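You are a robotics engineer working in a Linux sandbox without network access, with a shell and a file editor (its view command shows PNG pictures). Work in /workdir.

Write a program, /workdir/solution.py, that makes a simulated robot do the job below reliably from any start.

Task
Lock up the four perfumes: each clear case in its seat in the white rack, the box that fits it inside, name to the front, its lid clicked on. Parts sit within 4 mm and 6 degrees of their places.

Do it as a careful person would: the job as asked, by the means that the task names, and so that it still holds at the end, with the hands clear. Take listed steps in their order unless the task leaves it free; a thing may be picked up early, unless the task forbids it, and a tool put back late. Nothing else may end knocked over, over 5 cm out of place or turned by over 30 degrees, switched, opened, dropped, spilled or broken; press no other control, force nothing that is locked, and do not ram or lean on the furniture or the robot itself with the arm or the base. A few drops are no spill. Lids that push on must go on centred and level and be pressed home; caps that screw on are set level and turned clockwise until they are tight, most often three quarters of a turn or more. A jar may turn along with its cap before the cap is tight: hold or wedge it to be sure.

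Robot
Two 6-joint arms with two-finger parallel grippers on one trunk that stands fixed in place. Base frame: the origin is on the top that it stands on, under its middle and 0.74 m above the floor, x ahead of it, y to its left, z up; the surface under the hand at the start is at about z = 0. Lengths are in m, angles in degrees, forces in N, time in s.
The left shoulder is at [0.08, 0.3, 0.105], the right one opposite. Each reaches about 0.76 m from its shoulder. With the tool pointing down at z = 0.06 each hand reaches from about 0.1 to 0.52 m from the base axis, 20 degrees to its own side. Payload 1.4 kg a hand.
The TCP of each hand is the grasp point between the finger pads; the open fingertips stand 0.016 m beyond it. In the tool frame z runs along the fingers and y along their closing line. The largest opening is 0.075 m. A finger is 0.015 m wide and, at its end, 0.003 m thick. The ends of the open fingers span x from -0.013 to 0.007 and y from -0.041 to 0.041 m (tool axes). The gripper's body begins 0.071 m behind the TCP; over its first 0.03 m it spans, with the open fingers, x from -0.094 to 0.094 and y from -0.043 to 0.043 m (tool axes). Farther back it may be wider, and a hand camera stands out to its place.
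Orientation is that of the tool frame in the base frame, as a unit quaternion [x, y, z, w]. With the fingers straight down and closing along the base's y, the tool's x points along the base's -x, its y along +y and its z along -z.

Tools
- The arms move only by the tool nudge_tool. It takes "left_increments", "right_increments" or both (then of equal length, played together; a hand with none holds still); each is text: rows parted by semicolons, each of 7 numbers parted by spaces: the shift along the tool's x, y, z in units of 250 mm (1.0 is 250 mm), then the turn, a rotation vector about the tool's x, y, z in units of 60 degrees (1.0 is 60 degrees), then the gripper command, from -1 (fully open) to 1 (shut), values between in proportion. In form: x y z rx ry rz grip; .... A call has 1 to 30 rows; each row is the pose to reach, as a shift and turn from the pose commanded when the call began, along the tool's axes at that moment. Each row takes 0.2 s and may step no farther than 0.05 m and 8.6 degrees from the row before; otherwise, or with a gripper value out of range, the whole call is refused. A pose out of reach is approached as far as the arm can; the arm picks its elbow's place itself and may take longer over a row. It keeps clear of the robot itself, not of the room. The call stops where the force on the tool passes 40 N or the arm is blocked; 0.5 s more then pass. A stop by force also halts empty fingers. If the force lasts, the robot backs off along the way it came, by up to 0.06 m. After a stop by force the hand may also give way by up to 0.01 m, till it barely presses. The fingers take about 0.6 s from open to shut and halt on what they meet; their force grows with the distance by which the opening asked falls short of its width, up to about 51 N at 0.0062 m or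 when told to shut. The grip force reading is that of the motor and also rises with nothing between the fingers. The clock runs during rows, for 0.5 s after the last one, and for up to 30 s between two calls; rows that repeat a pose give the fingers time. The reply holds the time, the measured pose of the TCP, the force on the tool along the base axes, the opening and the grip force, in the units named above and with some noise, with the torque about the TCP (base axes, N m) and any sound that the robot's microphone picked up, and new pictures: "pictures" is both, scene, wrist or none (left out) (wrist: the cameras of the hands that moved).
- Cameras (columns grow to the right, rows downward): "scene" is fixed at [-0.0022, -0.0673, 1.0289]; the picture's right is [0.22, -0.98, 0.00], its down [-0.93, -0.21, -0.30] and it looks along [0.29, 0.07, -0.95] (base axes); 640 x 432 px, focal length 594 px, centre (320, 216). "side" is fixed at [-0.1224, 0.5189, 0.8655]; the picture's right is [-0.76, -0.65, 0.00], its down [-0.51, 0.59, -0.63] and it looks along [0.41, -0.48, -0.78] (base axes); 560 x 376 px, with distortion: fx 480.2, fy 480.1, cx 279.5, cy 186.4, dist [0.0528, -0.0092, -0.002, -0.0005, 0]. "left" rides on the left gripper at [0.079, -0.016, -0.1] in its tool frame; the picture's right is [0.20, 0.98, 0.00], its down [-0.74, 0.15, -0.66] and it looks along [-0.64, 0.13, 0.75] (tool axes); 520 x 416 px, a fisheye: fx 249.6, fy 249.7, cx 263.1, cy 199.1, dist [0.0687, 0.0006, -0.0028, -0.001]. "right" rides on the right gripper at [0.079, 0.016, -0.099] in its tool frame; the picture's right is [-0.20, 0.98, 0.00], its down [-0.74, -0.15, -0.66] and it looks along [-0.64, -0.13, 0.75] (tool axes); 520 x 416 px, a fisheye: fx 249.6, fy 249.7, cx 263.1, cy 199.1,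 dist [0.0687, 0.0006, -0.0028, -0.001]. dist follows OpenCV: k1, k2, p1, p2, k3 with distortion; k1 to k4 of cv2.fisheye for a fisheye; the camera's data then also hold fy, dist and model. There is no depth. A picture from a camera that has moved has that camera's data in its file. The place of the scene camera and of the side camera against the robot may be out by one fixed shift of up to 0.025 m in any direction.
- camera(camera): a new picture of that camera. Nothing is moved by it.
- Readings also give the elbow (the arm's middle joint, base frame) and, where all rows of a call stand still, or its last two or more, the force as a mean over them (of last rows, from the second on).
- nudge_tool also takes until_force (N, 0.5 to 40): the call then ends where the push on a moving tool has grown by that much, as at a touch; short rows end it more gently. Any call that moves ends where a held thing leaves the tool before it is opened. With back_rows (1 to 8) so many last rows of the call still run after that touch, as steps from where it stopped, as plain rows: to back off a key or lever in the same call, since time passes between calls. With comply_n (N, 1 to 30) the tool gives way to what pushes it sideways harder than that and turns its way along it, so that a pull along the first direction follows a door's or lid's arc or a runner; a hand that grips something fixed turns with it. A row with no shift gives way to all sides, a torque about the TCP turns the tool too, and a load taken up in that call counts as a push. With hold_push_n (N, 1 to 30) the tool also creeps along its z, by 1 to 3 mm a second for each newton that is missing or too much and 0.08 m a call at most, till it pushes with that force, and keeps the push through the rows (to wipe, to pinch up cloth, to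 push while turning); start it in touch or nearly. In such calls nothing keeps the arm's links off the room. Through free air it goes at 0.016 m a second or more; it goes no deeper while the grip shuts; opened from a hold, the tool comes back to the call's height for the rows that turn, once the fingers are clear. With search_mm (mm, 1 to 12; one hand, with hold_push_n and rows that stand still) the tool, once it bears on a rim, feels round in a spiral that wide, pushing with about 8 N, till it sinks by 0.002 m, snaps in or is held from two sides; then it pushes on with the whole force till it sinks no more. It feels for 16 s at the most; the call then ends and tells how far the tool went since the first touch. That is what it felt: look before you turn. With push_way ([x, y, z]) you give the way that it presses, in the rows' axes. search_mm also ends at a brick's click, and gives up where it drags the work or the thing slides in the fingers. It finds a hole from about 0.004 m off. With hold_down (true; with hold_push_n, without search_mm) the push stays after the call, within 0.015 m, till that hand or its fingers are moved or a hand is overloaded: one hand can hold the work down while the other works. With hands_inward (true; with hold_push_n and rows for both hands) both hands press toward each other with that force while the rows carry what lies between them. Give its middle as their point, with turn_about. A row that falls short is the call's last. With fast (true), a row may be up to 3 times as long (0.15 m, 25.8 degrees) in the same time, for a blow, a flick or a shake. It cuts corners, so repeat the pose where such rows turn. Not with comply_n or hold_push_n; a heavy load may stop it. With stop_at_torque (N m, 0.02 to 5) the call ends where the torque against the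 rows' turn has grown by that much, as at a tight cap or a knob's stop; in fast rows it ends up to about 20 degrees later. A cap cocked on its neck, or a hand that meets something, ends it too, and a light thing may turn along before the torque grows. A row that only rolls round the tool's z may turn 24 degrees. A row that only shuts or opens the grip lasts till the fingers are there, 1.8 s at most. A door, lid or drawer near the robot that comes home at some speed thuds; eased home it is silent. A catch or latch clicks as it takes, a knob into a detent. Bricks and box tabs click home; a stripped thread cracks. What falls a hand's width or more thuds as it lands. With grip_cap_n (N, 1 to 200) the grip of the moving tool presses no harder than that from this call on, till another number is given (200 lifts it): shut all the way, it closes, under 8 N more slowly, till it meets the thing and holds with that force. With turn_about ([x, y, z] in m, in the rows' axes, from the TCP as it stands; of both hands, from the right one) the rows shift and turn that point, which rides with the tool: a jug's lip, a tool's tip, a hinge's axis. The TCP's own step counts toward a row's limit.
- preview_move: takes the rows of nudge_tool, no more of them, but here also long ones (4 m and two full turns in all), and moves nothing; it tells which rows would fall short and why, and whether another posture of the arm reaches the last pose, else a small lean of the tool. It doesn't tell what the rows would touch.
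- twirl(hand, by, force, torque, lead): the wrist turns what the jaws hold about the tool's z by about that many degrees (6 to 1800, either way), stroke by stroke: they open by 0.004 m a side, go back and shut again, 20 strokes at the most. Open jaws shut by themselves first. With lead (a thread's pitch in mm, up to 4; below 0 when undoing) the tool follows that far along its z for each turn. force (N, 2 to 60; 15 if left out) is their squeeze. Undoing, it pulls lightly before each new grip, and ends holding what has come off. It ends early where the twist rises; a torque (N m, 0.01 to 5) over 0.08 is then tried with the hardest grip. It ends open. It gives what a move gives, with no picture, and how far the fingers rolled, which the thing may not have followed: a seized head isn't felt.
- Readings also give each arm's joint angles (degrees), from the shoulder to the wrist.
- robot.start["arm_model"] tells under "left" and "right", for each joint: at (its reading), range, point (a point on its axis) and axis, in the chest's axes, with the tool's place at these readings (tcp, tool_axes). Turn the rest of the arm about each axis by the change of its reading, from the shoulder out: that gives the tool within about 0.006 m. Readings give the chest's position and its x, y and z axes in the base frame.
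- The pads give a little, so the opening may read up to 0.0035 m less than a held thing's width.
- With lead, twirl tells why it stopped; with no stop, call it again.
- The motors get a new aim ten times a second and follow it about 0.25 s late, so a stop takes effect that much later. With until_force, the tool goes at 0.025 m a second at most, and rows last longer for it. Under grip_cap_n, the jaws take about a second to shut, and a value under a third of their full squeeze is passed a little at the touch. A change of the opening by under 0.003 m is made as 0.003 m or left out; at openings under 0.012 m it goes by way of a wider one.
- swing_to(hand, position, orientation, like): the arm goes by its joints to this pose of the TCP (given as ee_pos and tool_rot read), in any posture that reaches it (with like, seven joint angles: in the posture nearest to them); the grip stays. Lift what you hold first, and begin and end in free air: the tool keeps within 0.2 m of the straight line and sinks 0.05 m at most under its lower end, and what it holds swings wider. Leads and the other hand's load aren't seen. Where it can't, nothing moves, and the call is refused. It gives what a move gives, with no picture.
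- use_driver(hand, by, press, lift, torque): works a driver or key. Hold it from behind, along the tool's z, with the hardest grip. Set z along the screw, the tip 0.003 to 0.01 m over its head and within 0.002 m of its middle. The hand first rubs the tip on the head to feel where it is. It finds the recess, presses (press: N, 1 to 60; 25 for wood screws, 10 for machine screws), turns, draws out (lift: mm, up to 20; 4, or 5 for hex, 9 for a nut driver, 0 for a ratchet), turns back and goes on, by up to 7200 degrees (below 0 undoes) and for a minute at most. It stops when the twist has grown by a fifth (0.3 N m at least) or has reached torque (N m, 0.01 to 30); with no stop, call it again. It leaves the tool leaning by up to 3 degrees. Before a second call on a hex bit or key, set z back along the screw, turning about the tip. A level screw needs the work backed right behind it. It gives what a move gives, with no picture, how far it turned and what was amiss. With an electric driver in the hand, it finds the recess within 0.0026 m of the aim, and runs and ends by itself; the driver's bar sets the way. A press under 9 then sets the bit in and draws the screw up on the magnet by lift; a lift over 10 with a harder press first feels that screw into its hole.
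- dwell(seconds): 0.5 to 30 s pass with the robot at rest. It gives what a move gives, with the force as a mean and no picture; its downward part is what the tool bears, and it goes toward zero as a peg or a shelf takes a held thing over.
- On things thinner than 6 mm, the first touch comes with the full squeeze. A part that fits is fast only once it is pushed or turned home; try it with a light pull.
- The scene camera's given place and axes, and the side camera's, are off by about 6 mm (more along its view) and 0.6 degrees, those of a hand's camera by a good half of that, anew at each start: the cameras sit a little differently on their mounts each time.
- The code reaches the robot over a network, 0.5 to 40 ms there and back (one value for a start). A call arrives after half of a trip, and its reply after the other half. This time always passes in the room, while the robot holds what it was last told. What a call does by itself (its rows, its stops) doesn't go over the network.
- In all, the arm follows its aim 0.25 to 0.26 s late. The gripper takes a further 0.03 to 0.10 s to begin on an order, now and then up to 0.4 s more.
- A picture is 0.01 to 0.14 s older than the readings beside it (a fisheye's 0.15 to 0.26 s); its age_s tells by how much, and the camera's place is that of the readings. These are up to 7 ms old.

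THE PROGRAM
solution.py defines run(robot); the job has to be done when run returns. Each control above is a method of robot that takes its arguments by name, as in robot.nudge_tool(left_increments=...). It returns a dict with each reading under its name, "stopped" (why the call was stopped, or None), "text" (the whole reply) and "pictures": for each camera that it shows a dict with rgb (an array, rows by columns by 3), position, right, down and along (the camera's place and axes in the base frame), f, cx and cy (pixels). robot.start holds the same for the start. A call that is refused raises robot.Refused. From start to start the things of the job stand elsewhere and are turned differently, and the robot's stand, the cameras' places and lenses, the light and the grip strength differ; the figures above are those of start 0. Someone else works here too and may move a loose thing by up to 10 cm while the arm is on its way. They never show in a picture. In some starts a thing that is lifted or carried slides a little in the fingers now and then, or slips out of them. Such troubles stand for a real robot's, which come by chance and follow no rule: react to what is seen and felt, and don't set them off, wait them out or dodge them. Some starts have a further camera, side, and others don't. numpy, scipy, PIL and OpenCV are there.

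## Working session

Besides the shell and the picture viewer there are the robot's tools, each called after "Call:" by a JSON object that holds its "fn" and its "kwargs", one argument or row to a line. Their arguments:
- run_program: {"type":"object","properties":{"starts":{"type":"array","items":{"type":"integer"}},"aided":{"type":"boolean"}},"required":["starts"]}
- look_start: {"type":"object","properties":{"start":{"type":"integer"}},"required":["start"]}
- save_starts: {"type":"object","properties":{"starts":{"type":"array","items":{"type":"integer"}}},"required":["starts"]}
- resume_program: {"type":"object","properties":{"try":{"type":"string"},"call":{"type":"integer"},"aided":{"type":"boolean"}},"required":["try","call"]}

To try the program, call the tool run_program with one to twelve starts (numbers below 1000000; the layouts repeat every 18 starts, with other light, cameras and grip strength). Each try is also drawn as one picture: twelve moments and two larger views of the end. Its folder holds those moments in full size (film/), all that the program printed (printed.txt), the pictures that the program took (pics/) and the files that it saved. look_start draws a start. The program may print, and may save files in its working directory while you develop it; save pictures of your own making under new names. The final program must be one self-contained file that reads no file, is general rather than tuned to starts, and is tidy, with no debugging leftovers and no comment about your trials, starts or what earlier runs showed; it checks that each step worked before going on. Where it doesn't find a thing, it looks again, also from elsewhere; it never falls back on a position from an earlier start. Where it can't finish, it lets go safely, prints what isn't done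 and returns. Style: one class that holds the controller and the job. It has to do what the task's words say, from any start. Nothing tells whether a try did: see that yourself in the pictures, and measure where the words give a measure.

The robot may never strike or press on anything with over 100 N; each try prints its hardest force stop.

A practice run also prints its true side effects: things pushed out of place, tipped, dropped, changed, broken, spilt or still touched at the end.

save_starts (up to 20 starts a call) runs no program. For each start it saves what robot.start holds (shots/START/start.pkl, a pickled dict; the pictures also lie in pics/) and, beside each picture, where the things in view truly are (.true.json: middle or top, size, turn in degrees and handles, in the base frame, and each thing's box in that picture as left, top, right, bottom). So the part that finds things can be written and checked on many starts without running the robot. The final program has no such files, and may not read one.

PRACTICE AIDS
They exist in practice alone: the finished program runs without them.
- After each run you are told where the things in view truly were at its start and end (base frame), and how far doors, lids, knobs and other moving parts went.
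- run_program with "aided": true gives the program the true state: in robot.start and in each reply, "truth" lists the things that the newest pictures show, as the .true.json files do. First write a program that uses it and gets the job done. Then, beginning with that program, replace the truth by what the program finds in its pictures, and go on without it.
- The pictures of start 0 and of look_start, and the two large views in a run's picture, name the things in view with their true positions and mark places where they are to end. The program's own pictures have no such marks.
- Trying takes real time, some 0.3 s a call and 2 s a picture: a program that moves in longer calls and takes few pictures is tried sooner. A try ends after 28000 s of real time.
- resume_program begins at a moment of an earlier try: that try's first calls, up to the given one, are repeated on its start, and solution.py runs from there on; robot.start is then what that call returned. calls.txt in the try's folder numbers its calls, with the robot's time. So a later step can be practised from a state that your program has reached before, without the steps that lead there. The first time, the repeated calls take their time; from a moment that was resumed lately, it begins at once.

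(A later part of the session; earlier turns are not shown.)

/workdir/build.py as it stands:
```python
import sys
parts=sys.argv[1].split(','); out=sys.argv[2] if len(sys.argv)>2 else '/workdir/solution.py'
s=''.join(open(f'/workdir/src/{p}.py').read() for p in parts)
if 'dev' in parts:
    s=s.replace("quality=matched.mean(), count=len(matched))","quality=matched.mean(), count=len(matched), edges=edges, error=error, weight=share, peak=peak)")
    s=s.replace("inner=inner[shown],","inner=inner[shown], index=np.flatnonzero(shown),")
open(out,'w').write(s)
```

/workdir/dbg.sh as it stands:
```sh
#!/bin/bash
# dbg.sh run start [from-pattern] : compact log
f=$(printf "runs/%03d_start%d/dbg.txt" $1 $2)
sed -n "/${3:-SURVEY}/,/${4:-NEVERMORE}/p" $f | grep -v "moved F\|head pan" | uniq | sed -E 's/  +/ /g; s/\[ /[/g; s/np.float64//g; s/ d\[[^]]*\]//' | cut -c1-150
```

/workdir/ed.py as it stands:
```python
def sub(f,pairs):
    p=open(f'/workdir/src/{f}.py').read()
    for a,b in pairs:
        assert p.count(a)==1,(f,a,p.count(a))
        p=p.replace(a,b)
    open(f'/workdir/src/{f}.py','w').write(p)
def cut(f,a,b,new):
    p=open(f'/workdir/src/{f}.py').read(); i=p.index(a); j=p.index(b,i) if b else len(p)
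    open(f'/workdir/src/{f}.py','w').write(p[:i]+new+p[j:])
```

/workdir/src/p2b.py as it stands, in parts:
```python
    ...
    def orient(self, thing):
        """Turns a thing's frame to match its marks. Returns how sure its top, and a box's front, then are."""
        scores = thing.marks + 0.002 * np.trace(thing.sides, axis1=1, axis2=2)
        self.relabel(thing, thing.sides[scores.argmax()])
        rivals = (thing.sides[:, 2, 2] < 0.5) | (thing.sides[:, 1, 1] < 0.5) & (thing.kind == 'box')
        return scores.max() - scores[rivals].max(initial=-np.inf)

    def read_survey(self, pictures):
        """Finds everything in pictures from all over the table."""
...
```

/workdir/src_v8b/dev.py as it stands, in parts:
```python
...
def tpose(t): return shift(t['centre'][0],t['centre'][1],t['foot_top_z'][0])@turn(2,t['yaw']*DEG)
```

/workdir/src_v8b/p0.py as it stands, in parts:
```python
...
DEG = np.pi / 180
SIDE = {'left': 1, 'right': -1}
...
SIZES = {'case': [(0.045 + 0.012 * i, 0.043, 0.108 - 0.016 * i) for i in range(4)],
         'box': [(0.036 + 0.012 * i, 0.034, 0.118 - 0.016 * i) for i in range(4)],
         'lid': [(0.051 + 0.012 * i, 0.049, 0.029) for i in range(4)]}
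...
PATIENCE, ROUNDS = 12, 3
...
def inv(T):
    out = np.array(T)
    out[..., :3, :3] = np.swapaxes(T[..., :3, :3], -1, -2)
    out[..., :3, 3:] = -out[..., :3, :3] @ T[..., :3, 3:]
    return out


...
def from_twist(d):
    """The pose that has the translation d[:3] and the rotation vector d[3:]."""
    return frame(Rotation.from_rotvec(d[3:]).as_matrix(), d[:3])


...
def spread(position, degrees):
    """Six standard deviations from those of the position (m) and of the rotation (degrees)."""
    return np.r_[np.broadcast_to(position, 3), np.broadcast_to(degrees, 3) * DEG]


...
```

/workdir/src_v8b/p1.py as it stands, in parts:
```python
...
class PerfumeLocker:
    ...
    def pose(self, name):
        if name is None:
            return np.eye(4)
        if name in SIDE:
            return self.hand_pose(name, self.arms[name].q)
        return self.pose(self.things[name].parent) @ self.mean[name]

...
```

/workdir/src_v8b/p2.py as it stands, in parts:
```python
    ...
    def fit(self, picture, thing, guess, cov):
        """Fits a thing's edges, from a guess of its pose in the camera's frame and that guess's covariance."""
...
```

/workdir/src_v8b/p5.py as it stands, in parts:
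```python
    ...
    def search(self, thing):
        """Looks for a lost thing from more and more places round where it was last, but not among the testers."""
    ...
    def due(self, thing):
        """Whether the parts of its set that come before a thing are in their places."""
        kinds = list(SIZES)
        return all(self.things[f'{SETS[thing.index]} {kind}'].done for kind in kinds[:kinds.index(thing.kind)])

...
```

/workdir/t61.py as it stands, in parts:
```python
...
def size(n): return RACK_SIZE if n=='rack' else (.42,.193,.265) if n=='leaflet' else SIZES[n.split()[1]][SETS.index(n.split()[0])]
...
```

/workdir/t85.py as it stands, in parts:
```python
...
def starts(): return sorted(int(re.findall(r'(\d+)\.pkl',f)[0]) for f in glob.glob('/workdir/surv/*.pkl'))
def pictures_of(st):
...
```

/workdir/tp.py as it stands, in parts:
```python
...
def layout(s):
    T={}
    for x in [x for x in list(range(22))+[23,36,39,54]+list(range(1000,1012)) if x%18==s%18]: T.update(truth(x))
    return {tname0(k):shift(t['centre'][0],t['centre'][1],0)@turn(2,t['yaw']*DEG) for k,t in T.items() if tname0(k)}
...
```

```bash
cd /workdir && python3 - <<'EOF'
import re,numpy as np
for f in ('/tmp/r0.txt','/tmp/r1.txt'):
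    rows=[]
    for l in open(f):
        last=l.strip().split('|')[-1]; m=re.search(r'([\d.]+)/(\d+) first ([\d.]+) alias ([\d.]+) \((\S+) (\S+) (\S+)\)',last)
        v=[float(x) for x in m.groups()] if m else [0]*7; rows.append(v)
        if 'NONE' in l or l.split()[3]!='1' or v[0]<.95 or v[2]<.9 or v[3]>.86 or abs(v[5])>45: print(l.strip()[:230])
    a=np.array(rows); print(f,'quality',np.percentile(a[:,0],[0,5,50]),'alias',np.percentile(a[:,3],[50,95,100]),'sd',a[:,4:].std(0).round(),'max',np.abs(a[:,4:]).max(0))
EOF
```

```text
1013 right OK 1 1.00/335 first 0.99 alias 0.87 (5 2 11)
/tmp/r0.txt quality [0.99 0.99 1.  ] alias [0.74   0.8465 0.87  ] sd [ 7.  8. 13.] max [26. 23. 30.]
434 left OK 6 0.33/314 first 0.29 alias 0.33 (28 1 32) | 0.14/264 first 0.11 alias 0.13 (-61 66 11) | - | - | - | 1.00/281 first 1.00 alias 0.89 (87 39 76)
1030 left OK 1 1.00/344 first 1.00 alias 0.67 (14 59 -53)
/tmp/r1.txt quality [0.98 0.99 1.  ] alias [0.74 0.84 0.89] sd [21. 17. 23.] max [87. 59. 76.]
```

```bash
cd /workdir && python3 - <<'EOF'
from ed import sub
sub('p2b',[("if fit is None or fit.quality < 0.9:","if fit is None or fit.quality < 0.93:")])
sub('p0',[("PATIENCE, ROUNDS = 12, 3","PATIENCE, ROUNDS, LONGEST = 12, 3, 3600  # setbacks for a thing, tries at the whole job, seconds")])
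sub('p5',[("""        ready = [t for t in things if not t.done and t.setbacks < PATIENCE and self.due(t)]
""","""        ready = [t for t in things if not t.done and t.setbacks < PATIENCE and self.due(t) and self.reply['t'] < LONGEST]
""")])
EOF
grep -l "rack has been moved\|SEARCH rack" runs/*/dbg.txt runs/*/printed.txt 2>/dev/null | head
cat > t87.py <<'EOF'
# the whole survey against the truth
from t85 import *
part,extra=int(sys.argv[1]),float(sys.argv[2]); S=[int(a) for a in sys.argv[3:]] or starts()[part::2]
for st in S:
    P,pics,TR=pictures_of(st); rng=np.random.default_rng(st); t0=time.time()
    for h in SIDE:
        P.mean[h,'zero']=extra*rng.normal(0,1.5*DEG,6); P.mean[h,'base']=from_twist(extra*rng.normal(0,spread(.008,.5)))
    try: P.read_survey(pics)
    except Trouble as e: print(st,'TROUBLE',e,flush=True); continue
    if 'rack' not in TR: L=layout(st)
    else: L={n:tpose(t) for n,t in TR.items()}
    A=L['rack']@inv(P.pose('rack')); bad=[]; worst=0
    for n,t in P.things.items():
        if t.kind not in SIZES or n not in L: continue
        if not t.found: bad.append(n+' missing'); continue
        P.orient(t); T=inv(L[n])@A@P.pose(n); d=np.linalg.norm((T@[0,0,t.size[2]/2,1])[:2])*1000; yaw=np.arctan2(T[1,0],T[0,0])/DEG
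        e=(yaw+90)%180-90; worst=max(worst,d)
        if d>8 or abs(e)>6 or T[2,2]<.9 or t.kind=='box' and abs(yaw)>90 and P.orient(t)>=1: bad.append('%s %.0fmm %.0fdeg sure %.1f'%(n,d,yaw,P.orient(t)))
    print(st,'BAD' if bad else 'ok','worst %.1f'%worst,'rack',[sum('rack' in p.used for p in pics if p.hand==h) for h in SIDE],'%.0fs'%(time.time()-t0),bad,flush=True)
EOF
export OMP_NUM_THREADS=1 OPENBLAS_NUM_THREADS=1; python3 t87.py 0 0 530 531; (python3 t87.py 0 0 > /tmp/s0.txt 2>&1 &  python3 t87.py 1 0 > /tmp/s1.txt 2>&1 &) ; sleep 500; wc -l /tmp/s?.txt; grep -hv " ok " /tmp/s?.txt
```

```text
runs/023_start1009/dbg.txt
runs/042_start530/dbg.txt
runs/042_start530/printed.txt
530 ok worst 3.1 rack [5, 6] 22s []
531 ok worst 3.3 rack [6, 5] 23s []
  22 /tmp/s0.txt
  22 /tmp/s1.txt
  44 total
0 BAD worst 3.4 rack [6, 5] 23s ['tall lid 2mm -90deg sure 103.6']
4 BAD worst 5.8 rack [6, 6] 21s ['tall lid 1mm -90deg sure 103.5']
6 BAD worst 3.8 rack [6, 6] 21s ['tall lid 0mm -91deg sure 104.4']
12 BAD worst 3.8 rack [5, 6] 22s ['tall lid 2mm -91deg sure 102.4']
14 BAD worst 1.3 rack [6, 6] 22s ['tall lid 0mm -90deg sure 102.4']
101 BAD worst 3.6 rack [6, 6] 22s ['tall lid 1mm -89deg sure 103.4']
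107 BAD worst 3.8 rack [6, 6] 21s ['tall lid 0mm -89deg sure 104.2']
407 BAD worst 3.4 rack [6, 6] 22s ['tall lid 1mm -89deg sure 103.4']
1 BAD worst 5.3 rack [6, 6] 23s ['tall lid 1mm -91deg sure 104.2']
5 BAD worst 3.6 rack [6, 6] 22s ['tall lid 1mm -88deg sure 103.6']
11 BAD worst 3.4 rack [6, 6] 21s ['tall lid 1mm -89deg sure 103.4']
102 BAD worst 3.7 rack [5, 6] 22s ['tall lid 2mm -90deg sure 102.4']
104 BAD worst 1.2 rack [6, 6] 23s ['tall lid 1mm -90deg sure 102.4']
108 BAD worst 4.1 rack [6, 5] 22s ['tall lid 2mm -88deg sure 103.6']
110 BAD worst 2.2 rack [5, 6] 22s ['tall lid 1mm -89deg sure 102.4']
112 BAD worst 5.8 rack [6, 6] 22s ['tall lid 1mm -90deg sure 103.5']
400 BAD worst 6.6 rack [6, 6] 21s ['tall lid 1mm -91deg sure 103.5']
408 BAD worst 3.1 rack [5, 6] 21s ['tall lid 2mm -90deg sure 102.4']
```

```bash
cd /workdir && grep -n -B3 -A8 "rack has been moved\|SEARCH rack" runs/023_start1009/dbg.txt | cut -c1-170 | head -30; ./dbg.sh 42 541 | grep -v "view\|settle" | head -48; sleep 500; wc -l /tmp/s?.txt; grep -hv " ok " /tmp/s?.txt | grep -v "\['tall lid .mm -\?[89].deg sure 10.\..'\]"
```

```text
231-[449 1125s]  push [ 0  0 -8] rel [ 0.2  0.4  0.8 -0.6  0.5  0.2] clicked False
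232-[450 1127s]  NOTE ['heard: snap']
233-[451 1129s]  push [  0   0 -16] rel [ 1.5 -0.5 -0.7 -0.8  0.6  0. ] clicked True
234:[453 1132s] SEARCH rack [426.6 -53.8   0. ]
235-[456 1139s]  view 118 left [294.8   6.2 254.9]
236-[459 1148s]  view 119 right [ 329.  -206.5  233.6]
237-[462 1158s]  view 120 left [286.1 202.2 204.5]
238-[465 1167s]  view 121 right [ 157.6 -118.3  197.4]
239-[467 1173s]  view 122 right [ 437.2 -122.3  292.3]
240-[472 1189s]  view 123 left [411.3 118.5 257.1]
241-[473 1189s]  pic 123 l *rack:89/215 d[-7.6  1.3  0.3 -0.1 -0.1  0.2]
242-[473 1189s]  pic 123 r *rack:87/113 d[-0.  -1.5 -2.  -0.1 -0.1 -0.4]
[30 73s] SURVEY missing [] marks [(2.1), (3.5), (6.1), (2.0)]
[30 73s] PLAN squat case left w43 t0 half0 at [353.9 202.8 0. ] up1.0 stand [140. -40.] up1
[33 104s] pic 13 l rack:100/14! *sqc:86/170
[35 109s] grip 42.5 f29.4 centre 0.0
[37 111s] pic 14 l rack:100/14! *sqc:81/121
[38 114s] TROUBLE squat case Trouble('it slipped out of the fingers')
[38 114s] SEARCH squat case [310.7 173.9 137.8]
[50 142s] pic 17 l *sqc:95/152
[50 142s] pic 17 l *sqc:94/170
[50 142s] pic 17 r *sqc:91/150
[50 142s] FOUND squat case [292.3 186.8 20.1] up0.0 done False TRUE [0.284, 0.186, 0.022] 90
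[50 142s] PLAN squat case left w60 t-91 half0 at [307.2 160.7 19.9] up0.0 stand [199.6 188. ] up0
[55 162s] pic 18 l rack:100/131 *sqc:70/175
[57 167s] grip 59.1 f28.7 centre 0.3
[59 169s] pic 19 l rack:100/131 *sqc:73/135
[59 169s] REPLAN squat case left w60 t59 half0 at [306.8 159.2 49. ] up0.0 stand [233. 163.1] up0
[62 180s] pic 20 l rack:96/267 *sqc:91/139
[65 186s] PLAN squat case right w60 t149 half0 at [233. 163.1 21.5] up0.0 stand [259.8 192.5] up0
[69 199s] pic 21 r rack:94/115 *sqc:8/169!
[69 199s] TROUBLE squat case Trouble('it is not where it should be')
[69 199s] SEARCH squat case [233. 163.1 21.5]
[79 230s] pic 24 l *sqc:86/154
[79 230s] pic 24 r *sqc:93/175
[79 230s] pic 24 l *sqc:82/170
[79 230s] FOUND squat case [273.5 100.8 21. ] up-0.0 done False TRUE [0.265, 0.102, 0.022] 90
[79 230s] PLAN squat case left w60 t45 half0 at [245.2 110.7 21.5] up-0.0 stand [347.5 174.4] up0
[83 248s] pic 25 l rack:100/158 *sqc:95/140
[85 253s] grip 58.5 f29.3 centre 0.8
[87 254s] pic 26 l rack:98/157 *sqc:98/114
[90 264s] pic 27 l rack:82/266 *sqc:90/113
[93 270s] PLAN squat case left w43 t50 half1 at [347.5 174.4 40.5] up0.0 
[97 280s] pic 28 l rack:100/280 *sqc:93/141
[99 285s] grip 43.3 f27.3 centre 0.2
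[101 287s] pic 29 l rack:99/227 *sqc:91/100
[104 296s] pic 30 l rack:86/80 *sqc:66/108 EST[0.9 -1.4 28.4] TRUE[-2.5 -2.1 30. ] y0 t0/0
[105 296s] pic 31 r rack:93/349 *sqc:87/105 EST[-2.4 -1.4 29.1] TRUE[-2.5 -2.1 30. ] y0 t0/0
[109 304s] pic 32 l rack:70/81 *sqc:56/112! EST[0.4 1.4 25.2] TRUE[0.6 1.8 25. ] y3 t1/0
[109 304s] TROUBLE squat case Trouble('it is not where it should be')
[109 304s] REPLAN squat case left w43 t49 half0 at [434. -178.1 33.2] up1.0 stand [290. 140.] up1
[112 314s] pic 33 l rack:94/260 *sqc:75/90
[115 320s] PLAN broad case left w43 t10 half0 at [349.5 284.6 0. ] up1.0 stand [130. -50.] up1
[118 327s] pic 34 l rack:97/116 *brc:91/173
[120 332s] grip 42.6 f25.5 centre -0.6
[122 334s] pic 35 l rack:98/105 *brc:99/119
[125 343s] pic 36 l rack:100/216 *brc:92/113
[128 349s] PLAN broad case right w43 t15 half0 at [130. -50. 0.] up1.0 
[132 362s] pic 37 r rack:100/194 *brc:82/173
[134 368s] grip 42.5 f27.7 centre 0.0
  45 /tmp/s0.txt
  45 /tmp/s1.txt
  90 total
409 BAD worst 3.3 rack [5, 6] 24s ['tall case missing']
424 BAD worst 3.8 rack [6, 6] 22s ['tall case 4mm -88deg sure inf']
436 BAD worst 7.2 rack [5, 6] 22s ['squat case missing', 'tall lid 2mm -90deg sure 103.5']
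```

```bash
cd /workdir && while pgrep -f t87.py >/dev/null; do sleep 5; done; wc -l /tmp/s?.txt; grep -hv " ok " /tmp/s?.txt | grep -v "\['tall lid .mm -\?[89].deg sure 10.\..'\]"; python3 build.py rec,p0,p1,p2,p2b,p3,p4,p5,dev,dev2
```

```text
  64 /tmp/s0.txt
  64 /tmp/s1.txt
 128 total
409 BAD worst 3.3 rack [5, 6] 24s ['tall case missing']
1003 BAD worst 3.6 rack [4, 6] 21s ['tall case missing', 'broad case missing']
424 BAD worst 3.8 rack [6, 6] 22s ['tall case 4mm -88deg sure inf']
436 BAD worst 7.2 rack [5, 6] 22s ['squat case missing', 'tall lid 2mm -90deg sure 103.5']
1010 BAD worst 2.9 rack [5, 6] 19s ['tall case 3mm -88deg sure inf', 'tall lid 1mm -90deg sure 102.5']
1018 BAD worst 4.2 rack [6, 6] 22s ['tall case 4mm -88deg sure inf']
```

Call:
{"fn": "run_program", "kwargs": {
  "starts": [530,542,543,544,545,546,547,548,549,550,551,552],
  "aided": true
}}

```text
start 530: the program ran to its end; ended at 966 s after 407 calls; force stops 0; side effects: none; picture: runs/043_start530/film.png
truly, at the start (base frame, m): perfume rack middle [0.423, -0.042, 0.011], turned -90.0 degrees; tall security case middle [0.287, 0.316, 0.054], turned -164.0 degrees; perfume box middle [0.421, -0.293, 0.059], turned 81.0 degrees; slim security case middle [0.516, 0.209, 0.046], turned -80.0 degrees; perfume box middle [0.263, -0.35, 0.051], turned -100.0 degrees; broad security case middle [0.366, 0.309, 0.038], turned -80.0 degrees; perfume box middle [0.324, -0.298, 0.043], turned 88.0 degrees; squat security case middle [0.341, 0.185, 0.03], turned -95.0 degrees; perfume box middle [0.559, -0.351, 0.035], turned -79.0 degrees; tall case lid middle [0.261, -0.097, 0.015], turned -61.0 degrees; slim case lid middle [0.329, 0.067, 0.015], turned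 -110.0 degrees; broad case lid middle [0.301, -0.191, 0.015], turned -54.0 degrees; squat case lid middle [0.157, 0.011, 0.015], turned -86.0 degrees; buff tester bottle middle [0.43, 0.44, 0.037], turned -99.0 degrees; bottle pump middle [0.33, 0.453, 0.052], turned -90.0 degrees; pump holder middle [0.33, 0.485, 0.028], turned -90.0 degrees
truly, at the end (base frame, m): perfume rack middle [0.423, -0.042, 0.011], turned -90.0 degrees; tall security case middle [0.423, 0.102, 0.062], turned 90.0 degrees; perfume box middle [0.422, 0.101, 0.071], turned -90.0 degrees; slim security case middle [0.423, 0.025, 0.054], turned -90.0 degrees; perfume box middle [0.423, 0.026, 0.063], turned -90.0 degrees; broad security case middle [0.423, -0.065, 0.046], turned -89.0 degrees; perfume box middle [0.422, -0.065, 0.055], turned -89.0 degrees; squat security case middle [0.423, -0.167, 0.038], turned 90.0 degrees; perfume box middle [0.421, -0.165, 0.047], turned -90.0 degrees; tall case lid middle [0.423, 0.102, 0.124], turned -91.0 degrees; slim case lid middle [0.423, 0.025, 0.108], turned -90.0 degrees; broad case lid middle [0.423, -0.065, 0.092], turned 91.0 degrees; squat case lid middle [0.423, -0.167, 0.076], turned -90.0 degrees; bottle pump middle [0.33, 0.453, 0.052], turned -90.0 degrees; bottle pump middle [0.33, 0.517, 0.052], turned -90.0 degrees; pump holder middle [0.33, 0.485, 0.028], turned -90.0 degrees
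T 74 broad case it is not where it should be
calls 407 pics 101 sim 966 real 1094 cpu 77

start 542: the program ran to its end; ended at 832 s after 348 calls; force stops 0; side effects: none; picture: runs/043_start542/film.png
truly, at the start (base frame, m): perfume rack middle [0.412, -0.052, 0.011], turned -89.0 degrees; tall security case middle [0.339, 0.332, 0.054], turned -86.0 degrees; perfume box middle [0.489, -0.3, 0.059], turned 157.0 degrees; slim security case middle [0.427, 0.201, 0.046], turned 104.0 degrees; perfume box middle [0.283, -0.367, 0.051], turned -62.0 degrees; broad security case middle [0.478, 0.301, 0.038], turned -98.0 degrees; perfume box middle [0.361, -0.295, 0.043], turned 75.0 degrees; squat security case middle [0.354, 0.2, 0.03], turned -95.0 degrees; perfume box middle [0.363, -0.434, 0.035], turned -124.0 degrees; tall case lid middle [0.229, -0.102, 0.015], turned -95.0 degrees; slim case lid middle [0.271, 0.066, 0.015], turned -123.0 degrees; broad case lid middle [0.303, -0.197, 0.015], turned -122.0 degrees; squat case lid middle [0.246, 0.177, 0.015], turned 62.0 degrees; buff tester bottle middle [0.43, 0.44, 0.037], turned -99.0 degrees; bottle pump middle [0.33, 0.453, 0.052], turned -90.0 degrees; pump holder middle [0.33, 0.485, 0.028], turned -90.0 degrees
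truly, at the end (base frame, m): perfume rack middle [0.412, -0.052, 0.011], turned -89.0 degrees; tall security case middle [0.41, 0.09, 0.062], turned -89.0 degrees; perfume box middle [0.408, 0.09, 0.071], turned -89.0 degrees; slim security case middle [0.412, 0.013, 0.054], turned 91.0 degrees; perfume box middle [0.414, 0.014, 0.063], turned -89.0 degrees; broad security case middle [0.413, -0.077, 0.046], turned 90.0 degrees; perfume box middle [0.411, -0.077, 0.055], turned -90.0 degrees; squat security case middle [0.413, -0.178, 0.038], turned -89.0 degrees; perfume box middle [0.412, -0.177, 0.047], turned -90.0 degrees; tall case lid middle [0.41, 0.09, 0.124], turned -90.0 degrees; slim case lid middle [0.412, 0.013, 0.108], turned -89.0 degrees; broad case lid middle [0.413, -0.077, 0.092], turned -90.0 degrees; squat case lid middle [0.413, -0.178, 0.076], turned 91.0 degrees; bottle pump middle [0.33, 0.453, 0.052], turned -90.0 degrees; bottle pump middle [0.33, 0.517, 0.052], turned -90.0 degrees; pump holder middle [0.33, 0.485, 0.028], turned -90.0 degrees
T 240 tall lid it has slid in the fingers
calls 348 pics 88 sim 832 real 997 cpu 66

start 543: the program ran to its end; ended at 842 s after 369 calls; force stops 0; side effects: none; picture: runs/043_start543/film.png
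truly, at the start (base frame, m): perfume rack middle [0.41, 0.005, 0.011], turned -81.0 degrees; tall security case middle [0.22, 0.275, 0.054], turned -69.0 degrees; perfume box middle [0.534, -0.23, 0.059], turned -81.0 degrees; slim security case middle [0.476, 0.251, 0.046], turned -59.0 degrees; perfume box middle [0.375, -0.31, 0.051], turned -69.0 degrees; broad security case middle [0.456, 0.343, 0.038], turned -55.0 degrees; perfume box middle [0.342, -0.229, 0.043], turned -66.0 degrees; squat security case middle [0.361, 0.253, 0.03], turned -83.0 degrees; perfume box middle [0.477, -0.232, 0.035], turned -83.0 degrees; tall case lid middle [0.285, -0.107, 0.015], turned -91.0 degrees; slim case lid middle [0.281, -0.001, 0.015], turned -124.0 degrees; broad case lid middle [0.145, -0.019, 0.015], turned -56.0 degrees; squat case lid middle [0.206, 0.165, 0.015], turned -76.0 degrees; buff tester bottle middle [0.43, 0.49, 0.037], turned -99.0 degrees; bottle pump middle [0.33, 0.503, 0.052], turned -90.0 degrees; pump holder middle [0.33, 0.535, 0.028], turned -90.0 degrees
truly, at the end (base frame, m): perfume rack middle [0.41, 0.005, 0.011], turned -81.0 degrees; tall security case middle [0.387, 0.147, 0.062], turned -81.0 degrees; perfume box middle [0.387, 0.148, 0.071], turned -81.0 degrees; slim security case middle [0.401, 0.071, 0.054], turned -81.0 degrees; perfume box middle [0.402, 0.072, 0.063], turned -81.0 degrees; broad security case middle [0.413, -0.018, 0.046], turned -81.0 degrees; perfume box middle [0.412, -0.017, 0.055], turned -81.0 degrees; squat security case middle [0.429, -0.118, 0.038], turned -81.0 degrees; perfume box middle [0.428, -0.119, 0.047], turned -80.0 degrees; tall case lid middle [0.387, 0.147, 0.124], turned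 -82.0 degrees; slim case lid middle [0.401, 0.071, 0.108], turned 99.0 degrees; broad case lid middle [0.413, -0.018, 0.092], turned -80.0 degrees; squat case lid middle [0.429, -0.118, 0.076], turned -81.0 degrees; bottle pump middle [0.33, 0.503, 0.052], turned -90.0 degrees; bottle pump middle [0.33, 0.567, 0.052], turned -90.0 degrees; pump holder middle [0.33, 0.535, 0.028], turned -90.0 degrees
T 244 tall lid it is not where it should be
calls 369 pics 92 sim 842 real 1005 cpu 73

start 544: the program ran to its end; ended at 863 s after 378 calls; force stops 0; side effects: none; picture: runs/043_start544/film.png
truly, at the start (base frame, m): perfume rack middle [0.393, -0.001, 0.011], turned -92.0 degrees; tall security case middle [0.268, 0.252, 0.054], turned 96.0 degrees; perfume box middle [0.485, -0.225, 0.059], turned -79.0 degrees; slim security case middle [0.441, 0.237, 0.046], turned -93.0 degrees; perfume box middle [0.273, -0.347, 0.051], turned 4.0 degrees; broad security case middle [0.427, 0.368, 0.038], turned -88.0 degrees; perfume box middle [0.315, -0.263, 0.043], turned -68.0 degrees; squat security case middle [0.363, 0.255, 0.03], turned -106.0 degrees; perfume box middle [0.525, -0.346, 0.035], turned -66.0 degrees; tall case lid middle [0.279, -0.033, 0.015], turned -87.0 degrees; slim case lid middle [0.286, 0.056, 0.015], turned -100.0 degrees; broad case lid middle [0.175, -0.006, 0.015], turned -60.0 degrees; squat case lid middle [0.25, 0.159, 0.015], turned -73.0 degrees; buff tester bottle middle [0.43, 0.49, 0.037], turned -99.0 degrees; bottle pump middle [0.33, 0.503, 0.052], turned -90.0 degrees; pump holder middle [0.33, 0.535, 0.028], turned -90.0 degrees
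truly, at the end (base frame, m): perfume rack middle [0.393, -0.001, 0.011], turned -92.0 degrees; tall security case middle [0.396, 0.143, 0.062], turned 88.0 degrees; perfume box middle [0.394, 0.143, 0.071], turned -92.0 degrees; slim security case middle [0.394, 0.066, 0.054], turned -91.0 degrees; perfume box middle [0.392, 0.066, 0.063], turned -91.0 degrees; broad security case middle [0.392, -0.024, 0.046], turned 88.0 degrees; perfume box middle [0.391, -0.026, 0.055], turned -93.0 degrees; squat security case middle [0.389, -0.125, 0.038], turned 88.0 degrees; perfume box middle [0.387, -0.125, 0.047], turned -92.0 degrees; tall case lid middle [0.396, 0.143, 0.124], turned -92.0 degrees; slim case lid middle [0.394, 0.066, 0.108], turned -91.0 degrees; broad case lid middle [0.392, -0.024, 0.092], turned -93.0 degrees; squat case lid middle [0.389, -0.125, 0.076], turned -92.0 degrees; bottle pump middle [0.33, 0.503, 0.052], turned -90.0 degrees; bottle pump middle [0.33, 0.567, 0.052], turned -90.0 degrees; pump holder middle [0.33, 0.535, 0.028], turned -90.0 degrees
T 227 squat box the rack has been moved
calls 378 pics 98 sim 863 real 1033 cpu 70

start 545: the program ran to its end; ended at 909 s after 387 calls; force stops 0; side effects: none; picture: runs/043_start545/film.png
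truly, at the start (base frame, m): perfume rack middle [0.375, 0.032, 0.011], turned -87.0 degrees; tall security case middle [0.265, 0.336, 0.054], turned -90.0 degrees; perfume box middle [0.424, -0.184, 0.059], turned -93.0 degrees; slim security case middle [0.5, 0.324, 0.046], turned -101.0 degrees; perfume box middle [0.245, -0.203, 0.051], turned -94.0 degrees; broad security case middle [0.308, 0.438, 0.038], turned -99.0 degrees; perfume box middle [0.337, -0.225, 0.043], turned -44.0 degrees; squat security case middle [0.363, 0.278, 0.03], turned -98.0 degrees; perfume box middle [0.577, -0.221, 0.035], turned 21.0 degrees; tall case lid middle [0.268, 0.008, 0.015], turned -89.0 degrees; slim case lid middle [0.228, 0.081, 0.015], turned 12.0 degrees; broad case lid middle [0.23, -0.078, 0.015], turned -115.0 degrees; squat case lid middle [0.201, 0.206, 0.015], turned -89.0 degrees; buff tester bottle middle [0.43, 0.54, 0.037], turned -99.0 degrees; bottle pump middle [0.33, 0.553, 0.052], turned -90.0 degrees; perfume rack leaflet middle [0.61, 0.061, 0.133], turned -93.0 degrees
truly, at the end (base frame, m): perfume rack middle [0.375, 0.032, 0.011], turned -87.0 degrees; tall security case middle [0.368, 0.175, 0.062], turned -88.0 degrees; perfume box middle [0.366, 0.175, 0.071], turned -88.0 degrees; slim security case middle [0.372, 0.098, 0.054], turned -88.0 degrees; perfume box middle [0.373, 0.097, 0.063], turned -88.0 degrees; broad security case middle [0.375, 0.009, 0.046], turned 92.0 degrees; perfume box middle [0.373, 0.008, 0.055], turned -88.0 degrees; squat security case middle [0.379, -0.093, 0.038], turned -88.0 degrees; perfume box middle [0.378, -0.093, 0.047], turned -88.0 degrees; tall case lid middle [0.368, 0.175, 0.124],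 turned -88.0 degrees; slim case lid middle [0.372, 0.098, 0.108], turned -89.0 degrees; broad case lid middle [0.375, 0.009, 0.092], turned -88.0 degrees; squat case lid middle [0.379, -0.093, 0.076], turned -88.0 degrees; bottle pump middle [0.33, 0.553, 0.052], turned -90.0 degrees; pump holder middle [0.33, 0.585, 0.028], turned -90.0 degrees; bottle pump middle [0.33, 0.617, 0.052], turned -90.0 degrees
T 55 broad case it is not where it should be
T 99 slim case it has slid in the fingers
calls 387 pics 99 sim 909 real 1098 cpu 75

start 546: the program ran to its end; ended at 857 s after 366 calls; force stops 0; side effects: none; picture: runs/043_start546/film.png
truly, at the start (base frame, m): perfume rack middle [0.394, 0.021, 0.011], turned -89.0 degrees; tall security case middle [0.255, 0.348, 0.054], turned 57.0 degrees; perfume box middle [0.492, -0.213, 0.059], turned -32.0 degrees; slim security case middle [0.419, 0.252, 0.046], turned -92.0 degrees; perfume box middle [0.374, -0.333, 0.051], turned 15.0 degrees; broad security case middle [0.52, 0.377, 0.038], turned -117.0 degrees; perfume box middle [0.253, -0.26, 0.043], turned -52.0 degrees; squat security case middle [0.329, 0.261, 0.03], turned -156.0 degrees; perfume box middle [0.56, -0.341, 0.035], turned -73.0 degrees; tall case lid middle [0.256, -0.07, 0.015], turned -85.0 degrees; slim case lid middle [0.285, 0.02, 0.015], turned -121.0 degrees; broad case lid middle [0.269, -0.162, 0.015], turned 6.0 degrees; squat case lid middle [0.276, 0.152, 0.015], turned -135.0 degrees; buff tester bottle middle [0.43, 0.49, 0.037], turned -99.0 degrees; bottle pump middle [0.33, 0.503, 0.052], turned -90.0 degrees; pump holder middle [0.33, 0.535, 0.028], turned -90.0 degrees
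truly, at the end (base frame, m): perfume rack middle [0.394, 0.021, 0.011], turned -89.0 degrees; tall security case middle [0.39, 0.164, 0.062], turned 91.0 degrees; perfume box middle [0.389, 0.166, 0.071], turned -89.0 degrees; slim security case middle [0.392, 0.087, 0.054], turned -90.0 degrees; perfume box middle [0.391, 0.088, 0.063], turned -91.0 degrees; broad security case middle [0.394, -0.002, 0.046], turned 91.0 degrees; perfume box middle [0.393, -0.002, 0.055], turned -87.0 degrees; squat security case middle [0.395, -0.104, 0.038], turned 91.0 degrees; perfume box middle [0.396, -0.105, 0.047], turned -89.0 degrees; tall case lid middle [0.39, 0.164, 0.124], turned -90.0 degrees; slim case lid middle [0.392, 0.087, 0.108], turned -90.0 degrees; broad case lid middle [0.394, -0.002, 0.092], turned 91.0 degrees; squat case lid middle [0.395, -0.104, 0.076], turned -88.0 degrees; bottle pump middle [0.33, 0.503, 0.052], turned -90.0 degrees; bottle pump middle [0.33, 0.567, 0.052], turned -90.0 degrees; pump holder middle [0.33, 0.535, 0.028], turned -90.0 degrees
calls 366 pics 92 sim 857 real 1016 cpu 68

start 547: the program ran to its end; ended at 907 s after 393 calls; force stops 0; side effects: none; picture: runs/043_start547/film.png
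truly, at the start (base frame, m): perfume rack middle [0.406, -0.047, 0.011], turned -95.0 degrees; tall security case middle [0.297, 0.306, 0.054], turned 53.0 degrees; perfume box middle [0.451, -0.294, 0.059], turned -86.0 degrees; slim security case middle [0.44, 0.203, 0.046], turned -103.0 degrees; perfume box middle [0.381, -0.396, 0.051], turned -101.0 degrees; broad security case middle [0.382, 0.357, 0.038], turned -120.0 degrees; perfume box middle [0.345, -0.305, 0.043], turned -67.0 degrees; squat security case middle [0.363, 0.211, 0.03], turned -93.0 degrees; perfume box middle [0.543, -0.344, 0.035], turned -146.0 degrees; tall case lid middle [0.29, -0.144, 0.015], turned 152.0 degrees; slim case lid middle [0.297, -0.028, 0.015], turned -105.0 degrees; broad case lid middle [0.173, -0.104, 0.015], turned -101.0 degrees; squat case lid middle [0.27, 0.123, 0.015], turned -93.0 degrees; buff tester bottle middle [0.43, 0.44, 0.037], turned -99.0 degrees; bottle pump middle [0.33, 0.453, 0.052], turned -90.0 degrees; pump holder middle [0.33, 0.485, 0.028], turned -90.0 degrees
truly, at the end (base frame, m): perfume rack middle [0.406, -0.047, 0.011], turned -95.0 degrees; tall security case middle [0.419, 0.095, 0.062], turned 84.0 degrees; perfume box middle [0.417, 0.095, 0.071], turned -96.0 degrees; slim security case middle [0.412, 0.019, 0.054], turned -96.0 degrees; perfume box middle [0.413, 0.019, 0.063], turned -96.0 degrees; broad security case middle [0.404, -0.071, 0.046], turned 84.0 degrees; perfume box middle [0.403, -0.07, 0.055], turned -96.0 degrees; squat security case middle [0.394, -0.172, 0.038], turned -95.0 degrees; perfume box middle [0.393, -0.171, 0.047], turned -96.0 degrees; tall case lid middle [0.419, 0.095, 0.124],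 turned -95.0 degrees; slim case lid middle [0.412, 0.019, 0.108], turned -96.0 degrees; broad case lid middle [0.404, -0.071, 0.092], turned -96.0 degrees; squat case lid middle [0.394, -0.172, 0.076], turned -95.0 degrees; bottle pump middle [0.33, 0.453, 0.052], turned -90.0 degrees; bottle pump middle [0.33, 0.517, 0.052], turned -90.0 degrees; pump holder middle [0.33, 0.485, 0.028], turned -90.0 degrees
calls 393 pics 100 sim 907 real 1076 cpu 68

start 548: the program ran to its end; ended at 951 s after 403 calls; force stops 0; side effects: none; picture: runs/043_start548/film.png
truly, at the start (base frame, m): perfume rack middle [0.423, -0.042, 0.011], turned -90.0 degrees; tall security case middle [0.287, 0.316, 0.054], turned -164.0 degrees; perfume box middle [0.421, -0.293, 0.059], turned 83.0 degrees; slim security case middle [0.516, 0.209, 0.046], turned -80.0 degrees; perfume box middle [0.263, -0.35, 0.051], turned -100.0 degrees; broad security case middle [0.366, 0.309, 0.038], turned -80.0 degrees; perfume box middle [0.324, -0.298, 0.043], turned 88.0 degrees; squat security case middle [0.341, 0.185, 0.03], turned -95.0 degrees; perfume box middle [0.559, -0.351, 0.035], turned -79.0 degrees; tall case lid middle [0.261, -0.097, 0.015], turned -61.0 degrees; slim case lid middle [0.329, 0.067, 0.015], turned -110.0 degrees; broad case lid middle [0.301, -0.191, 0.015], turned -54.0 degrees; squat case lid middle [0.157, 0.011, 0.015], turned -86.0 degrees; buff tester bottle middle [0.43, 0.44, 0.037], turned -99.0 degrees; bottle pump middle [0.33, 0.453, 0.052], turned -90.0 degrees; pump holder middle [0.33, 0.485, 0.028], turned -90.0 degrees
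truly, at the end (base frame, m): perfume rack middle [0.423, -0.042, 0.011], turned -90.0 degrees; tall security case middle [0.423, 0.102, 0.062], turned 90.0 degrees; perfume box middle [0.421, 0.102, 0.071], turned -90.0 degrees; slim security case middle [0.423, 0.025, 0.054], turned -90.0 degrees; perfume box middle [0.422, 0.026, 0.063], turned -90.0 degrees; broad security case middle [0.422, -0.066, 0.046], turned 90.0 degrees; perfume box middle [0.422, -0.067, 0.055], turned -91.0 degrees; squat security case middle [0.422, -0.166, 0.038], turned -90.0 degrees; perfume box middle [0.422, -0.164, 0.047], turned -90.0 degrees; tall case lid middle [0.423, 0.102, 0.124], turned -90.0 degrees; slim case lid middle [0.423, 0.025, 0.108], turned -90.0 degrees; broad case lid middle [0.422, -0.066, 0.092], turned 90.0 degrees; squat case lid middle [0.422, -0.166, 0.076], turned -90.0 degrees; bottle pump middle [0.33, 0.453, 0.052], turned -90.0 degrees; pump holder middle [0.33, 0.485, 0.028], turned -90.0 degrees; buff tester bottle middle [0.43, 0.44, 0.037], turned -99.0 degrees
calls 403 pics 98 sim 951 real 1126 cpu 69

start 549: the program ran to its end; ended at 854 s after 360 calls; force stops 0; side effects: none; picture: runs/043_start549/film.png
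truly, at the start (base frame, m): perfume rack middle [0.343, 0.094, 0.011], turned -90.0 degrees; tall security case middle [0.225, 0.465, 0.054], turned -81.0 degrees; perfume box middle [0.377, -0.131, 0.059], turned -148.0 degrees; slim security case middle [0.49, 0.366, 0.046], turned -78.0 degrees; perfume box middle [0.164, -0.191, 0.051], turned 137.0 degrees; broad security case middle [0.393, 0.417, 0.038], turned -74.0 degrees; perfume box middle [0.29, -0.181, 0.043], turned -104.0 degrees; squat security case middle [0.312, 0.349, 0.03], turned -95.0 degrees; perfume box middle [0.264, -0.27, 0.035], turned -148.0 degrees; tall case lid middle [0.234, 0.006, 0.015], turned 56.0 degrees; slim case lid middle [0.232, 0.171, 0.015], turned 128.0 degrees; broad case lid middle [0.101, 0.077, 0.015], turned -89.0 degrees; squat case lid middle [0.148, 0.189, 0.015], turned -94.0 degrees; perfume rack leaflet middle [0.538, 0.093, 0.133], turned -92.0 degrees; buff tester bottle middle [0.38, 0.59, 0.037], turned -99.0 degrees; bottle pump middle [0.28, 0.603, 0.052], turned -90.0 degrees
truly, at the end (base frame, m): perfume rack middle [0.343, 0.094, 0.011], turned -90.0 degrees; tall security case middle [0.344, 0.236, 0.062], turned -91.0 degrees; perfume box middle [0.342, 0.238, 0.071], turned -91.0 degrees; slim security case middle [0.343, 0.159, 0.054], turned -90.0 degrees; perfume box middle [0.343, 0.161, 0.063], turned -90.0 degrees; broad security case middle [0.343, 0.07, 0.046], turned 90.0 degrees; perfume box middle [0.342, 0.069, 0.055], turned -90.0 degrees; squat security case middle [0.342, -0.032, 0.038], turned 89.0 degrees; perfume box middle [0.342, -0.032, 0.047], turned -91.0 degrees; tall case lid middle [0.344, 0.236, 0.124],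 turned 88.0 degrees; slim case lid middle [0.343, 0.159, 0.108], turned 89.0 degrees; broad case lid middle [0.343, 0.07, 0.092], turned -90.0 degrees; squat case lid middle [0.342, -0.032, 0.076], turned -92.0 degrees; bottle pump middle [0.28, 0.603, 0.052], turned -90.0 degrees; buff tester bottle middle [0.38, 0.59, 0.037], turned -99.0 degrees; perfume rack leaflet middle [0.538, 0.093, 0.133], turned -92.0 degrees
calls 360 pics 87 sim 854 real 1004 cpu 63

start 550: the program ran to its end; ended at 914 s after 383 calls; force stops 0; side effects: none; picture: runs/043_start550/film.png
truly, at the start (base frame, m): perfume rack middle [0.371, 0.032, 0.011], turned -94.0 degrees; tall security case middle [0.161, 0.403, 0.054], turned -89.0 degrees; perfume box middle [0.4, -0.195, 0.059], turned -99.0 degrees; slim security case middle [0.385, 0.271, 0.046], turned -77.0 degrees; perfume box middle [0.189, -0.229, 0.051], turned -11.0 degrees; broad security case middle [0.301, 0.312, 0.038], turned -89.0 degrees; perfume box middle [0.315, -0.217, 0.043], turned -72.0 degrees; squat security case middle [0.2, 0.317, 0.03], turned -80.0 degrees; perfume box middle [0.491, -0.299, 0.035], turned 128.0 degrees; tall case lid middle [0.241, -0.071, 0.015], turned -74.0 degrees; slim case lid middle [0.229, 0.196, 0.015], turned -128.0 degrees; broad case lid middle [0.124, -0.048, 0.015], turned -73.0 degrees; squat case lid middle [0.123, 0.095, 0.015], turned 138.0 degrees; perfume rack leaflet middle [0.571, 0.12, 0.133], turned -87.0 degrees; buff tester bottle middle [0.38, 0.54, 0.037], turned -99.0 degrees; bottle pump middle [0.28, 0.553, 0.052], turned -90.0 degrees
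truly, at the end (base frame, m): perfume rack middle [0.371, 0.032, 0.011], turned -94.0 degrees; tall security case middle [0.379, 0.174, 0.062], turned -93.0 degrees; perfume box middle [0.378, 0.176, 0.071], turned -93.0 degrees; slim security case middle [0.375, 0.098, 0.054], turned -93.0 degrees; perfume box middle [0.373, 0.097, 0.063], turned -93.0 degrees; broad security case middle [0.369, 0.009, 0.046], turned 87.0 degrees; perfume box middle [0.368, 0.008, 0.055], turned -93.0 degrees; squat security case middle [0.363, -0.092, 0.038], turned 86.0 degrees; perfume box middle [0.362, -0.092, 0.047], turned -95.0 degrees; tall case lid middle [0.379, 0.174, 0.124], turned -93.0 degrees; slim case lid middle [0.375, 0.098, 0.108], turned 87.0 degrees; broad case lid middle [0.369, 0.009, 0.092], turned -93.0 degrees; squat case lid middle [0.363, -0.092, 0.076], turned 87.0 degrees; bottle pump middle [0.28, 0.553, 0.052], turned -90.0 degrees; buff tester bottle middle [0.38, 0.54, 0.037], turned -99.0 degrees; pump holder middle [0.28, 0.585, 0.028], turned -90.0 degrees
T 277 slim lid it is not where it should be
calls 383 pics 92 sim 914 real 1061 cpu 70

start 551: the program ran to its end; ended at 861 s after 365 calls; force stops 0; side effects: none; picture: runs/043_start551/film.png
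truly, at the start (base frame, m): perfume rack middle [0.372, 0.007, 0.011], turned -90.0 degrees; tall security case middle [0.293, 0.35, 0.054], turned -72.0 degrees; perfume box middle [0.421, -0.219, 0.059], turned -14.0 degrees; slim security case middle [0.442, 0.242, 0.046], turned -76.0 degrees; perfume box middle [0.34, -0.373, 0.051], turned -56.0 degrees; broad security case middle [0.473, 0.345, 0.038], turned -148.0 degrees; perfume box middle [0.319, -0.227, 0.043], turned -82.0 degrees; squat security case middle [0.344, 0.253, 0.03], turned -94.0 degrees; perfume box middle [0.473, -0.379, 0.035], turned -91.0 degrees; tall case lid middle [0.222, -0.039, 0.015], turned -102.0 degrees; slim case lid middle [0.266, 0.064, 0.015], turned -114.0 degrees; broad case lid middle [0.216, -0.147, 0.015], turned -71.0 degrees; squat case lid middle [0.255, 0.173, 0.015], turned 107.0 degrees; buff tester bottle middle [0.43, 0.49, 0.037], turned -99.0 degrees; bottle pump middle [0.33, 0.503, 0.052], turned -90.0 degrees; pump holder middle [0.33, 0.535, 0.028], turned -90.0 degrees
truly, at the end (base frame, m): perfume rack middle [0.372, 0.007, 0.011], turned -90.0 degrees; tall security case middle [0.373, 0.15, 0.062], turned -90.0 degrees; perfume box middle [0.371, 0.15, 0.071], turned -90.0 degrees; slim security case middle [0.372, 0.073, 0.054], turned -89.0 degrees; perfume box middle [0.371, 0.074, 0.063], turned -89.0 degrees; broad security case middle [0.372, -0.016, 0.046], turned 90.0 degrees; perfume box middle [0.371, -0.015, 0.055], turned -91.0 degrees; squat security case middle [0.37, -0.117, 0.038], turned -90.0 degrees; perfume box middle [0.371, -0.116, 0.047], turned -91.0 degrees; tall case lid middle [0.373, 0.15, 0.124], turned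 -90.0 degrees; slim case lid middle [0.372, 0.073, 0.108], turned -88.0 degrees; broad case lid middle [0.372, -0.016, 0.092], turned -91.0 degrees; squat case lid middle [0.37, -0.117, 0.076], turned 89.0 degrees; bottle pump middle [0.33, 0.503, 0.052], turned -90.0 degrees; bottle pump middle [0.33, 0.567, 0.052], turned -90.0 degrees; pump holder middle [0.33, 0.535, 0.028], turned -90.0 degrees
calls 365 pics 90 sim 861 real 1020 cpu 66

start 552: the program ran to its end; ended at 861 s after 364 calls; force stops 0; side effects: none; picture: runs/043_start552/film.png
truly, at the start (base frame, m): perfume rack middle [0.326, -0.051, 0.011], turned -84.0 degrees; tall security case middle [0.246, 0.331, 0.054], turned -110.0 degrees; perfume box middle [0.388, -0.27, 0.059], turned -101.0 degrees; slim security case middle [0.383, 0.195, 0.046], turned 150.0 degrees; perfume box middle [0.162, -0.39, 0.051], turned -76.0 degrees; broad security case middle [0.425, 0.344, 0.038], turned -106.0 degrees; perfume box middle [0.312, -0.316, 0.043], turned -84.0 degrees; squat security case middle [0.197, 0.217, 0.03], turned -76.0 degrees; perfume box middle [0.381, -0.383, 0.035], turned 109.0 degrees; tall case lid middle [0.19, -0.107, 0.015], turned -59.0 degrees; slim case lid middle [0.206, -0.012, 0.015], turned -103.0 degrees; broad case lid middle [0.193, -0.266, 0.015], turned -166.0 degrees; squat case lid middle [0.193, 0.105, 0.015], turned -85.0 degrees; buff tester bottle middle [0.38, 0.44, 0.037], turned -99.0 degrees; bottle pump middle [0.28, 0.453, 0.052], turned -90.0 degrees; swab pot middle [0.445, 0.48, 0.039], turned 90.0 degrees
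truly, at the end (base frame, m): perfume rack middle [0.326, -0.051, 0.011], turned -84.0 degrees; tall security case middle [0.311, 0.092, 0.062], turned 96.0 degrees; perfume box middle [0.31, 0.093, 0.071], turned -84.0 degrees; slim security case middle [0.318, 0.015, 0.054], turned 95.0 degrees; perfume box middle [0.318, 0.017, 0.063], turned -85.0 degrees; broad security case middle [0.327, -0.074, 0.046], turned 95.0 degrees; perfume box middle [0.326, -0.074, 0.055], turned -85.0 degrees; squat security case middle [0.337, -0.175, 0.038], turned -85.0 degrees; perfume box middle [0.335, -0.175, 0.047], turned -85.0 degrees; tall case lid middle [0.311, 0.092, 0.124], turned -84.0 degrees; slim case lid middle [0.318, 0.015, 0.108], turned -84.0 degrees; broad case lid middle [0.327, -0.074, 0.092], turned 96.0 degrees; squat case lid middle [0.337, -0.175, 0.076], turned -85.0 degrees; bottle pump middle [0.28, 0.453, 0.052], turned -90.0 degrees; bottle pump middle [0.28, 0.517, 0.052], turned -90.0 degrees; pump holder middle [0.28, 0.485, 0.028], turned -90.0 degrees
calls 364 pics 87 sim 861 real 981 cpu 65
```

```bash
cd /workdir && grep -B6 -A22 "rack has been moved" runs/043_start544/dbg.txt | grep -v "moved F" | sed -E 's/  +/ /g; s/\[ /[/g' | cut -c1-170; sed -n '/def attach/,/def arm_moved/p' src/p1.py
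```

```text
[214 499s] pic 57 r *sqb:93/76 d[0. 0. -0. 0. 0. 0.]
[217 505s] PLAN squat box right w34 t15 half0 at [400. -330. 0.] up1.0 
[221 519s] pic 58 r rack:51/112! sqc:82/89 *sqb:96/116 d[0.6 -3.9 -0.1 -0.2 -0. -0.8]
[223 525s] grip 33.8 f19.7 centre -0.2
[225 526s] pic 59 r rack:22/54! sqc:86/52 *sqb:78/70 d[-0.2 0.1 -0.5 0.1 0.2 1.2]
[227 531s] pic 60 r sqc:56/100! *sqb:89/64 d[0. 0. -0. 0. -0.1 -0. ] EST[2.1 -2.5 73.5] TRUE[2. -2. 74.] y-1 t3/0
[227 531s] TROUBLE squat box Trouble('the rack has been moved')
[227 531s] SEARCH rack [404. -14.9 0. ]
[231 543s] view 61 left [262.8 59.7 251.4]
[233 547s] view 62 left [106. -62. 193.4]
[235 553s] view 63 left [454.6 50.2 311.8]
[236 553s] pic 63 l *rack:88/215 d[-9.1 -1. 0.2 0. -0.1 0.2]
[236 553s] pic 63 l slc:36/65! brc:31/48! *rack:80/273 d[4.8 1.4 2.4 0.4 -0.5 -0.1]
[236 553s] pic 63 l *rack:91/137 d[-1.4 2. 0.8 0.2 -0. -0.1]
[236 553s] FOUND rack [404.2 -16. 11. ] up1.0 done False TRUE [0.393, -0.001, 0.011] 0
[241 572s] pic 64 r rack:96/52 sqc:76/59 *sqb:95/64 d[0. -0.1 0. -0. -0.1 -0. ] EST[2.8 -1.5 73.1] TRUE[3. -0.9 74. ] y-2 t3/0
[242 572s] pic 65 l rack:79/272 sqc:60/95! *sqb:100/86 d[-0.3 0.4 0.6 0.2 -0.2 0.1] EST[3. -1.6 73.8] TRUE[3. -0.9 74. ] y-2 t3/0
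[244 577s] settle [0.7 -0.5] -> [0.7 -0.1 -0.1 0.2 0.3] n 1 h 6.8
[245 577s] pic 66 r rack:88/52 sqc:64/57! *sqb:93/64 d[-0.2 -0. -0.2 -0. 0.1 -0. ] EST[0.5 -0.5 62.2] TRUE[0. 0. 62.] y-1 t1/0
[246 577s] pic 67 l rack:77/272 sqc:64/68! *sqb:98/86 d[0.1 -0. -0.1 0. -0.1 0. ] EST[0.6 -0.5 62.2] TRUE[0. 0. 62.] y-1 t1/0
[246 577s] settle [0.5 -0.4] -> [0.5 -0.4 -0. 0.3 0.3] n 0 h 6.2
[253 592s] pic 68 r rack:67/61 sqc:64/67! *sqb:92/55 d[0.4 -3.2 0.7 -0.1 0.1 -1. ] EST[0.4 -1.1 -0. ] TRUE[-0.9 -2. 0. ] y0 t0/0
[253 592s] PLAN tall lid left w51 t25 half0 at [289.7 -44.5 0. ] up1.0 
[257 604s] pic 69 l rack:79/135 *tal:87/96 d[-0.4 1.2 -0.8 -0.1 -0. -0.2]
[259 609s] grip 50.8 f29.6 centre 0.5
[261 610s] pic 70 l rack:83/95 tac:81/37 *tal:92/51 d[0.1 -0.7 -0.5 0.3 -0.2 0.4]
    def attach(self, name, parent):
        """From now on the thing rides on this hand or thing (None is the table)."""
        F = np.eye(len(self.cov))
        pose, F[self.slot[name]] = self.relative(parent, name)
        self.mean[name], self.things[name].parent = pose, parent
        self.cov = F @ self.cov @ F.T

    def reset(self, name, parent, pose, sigma):
        """Forgets what was known of a thing and begins with this guess."""
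        self.mean[name], self.things[name].parent, self.things[name].found = pose, parent, True
        self.scale_error(name, 0)
        self.loosen(name, sigma)

    def relabel(self, thing, change):
        """Turns a thing's frame to another of its sides."""
        F = np.eye(len(self.cov))
        F[self.slot[thing.name], self.slot[thing.name]] = adjoint(inv(change))
        self.mean[thing.name], self.cov = self.mean[thing.name] @ change, F @ self.cov @ F.T
        thing.sides = inv(change) @ thing.sides

    def arm_moved(self, hand, path):
```

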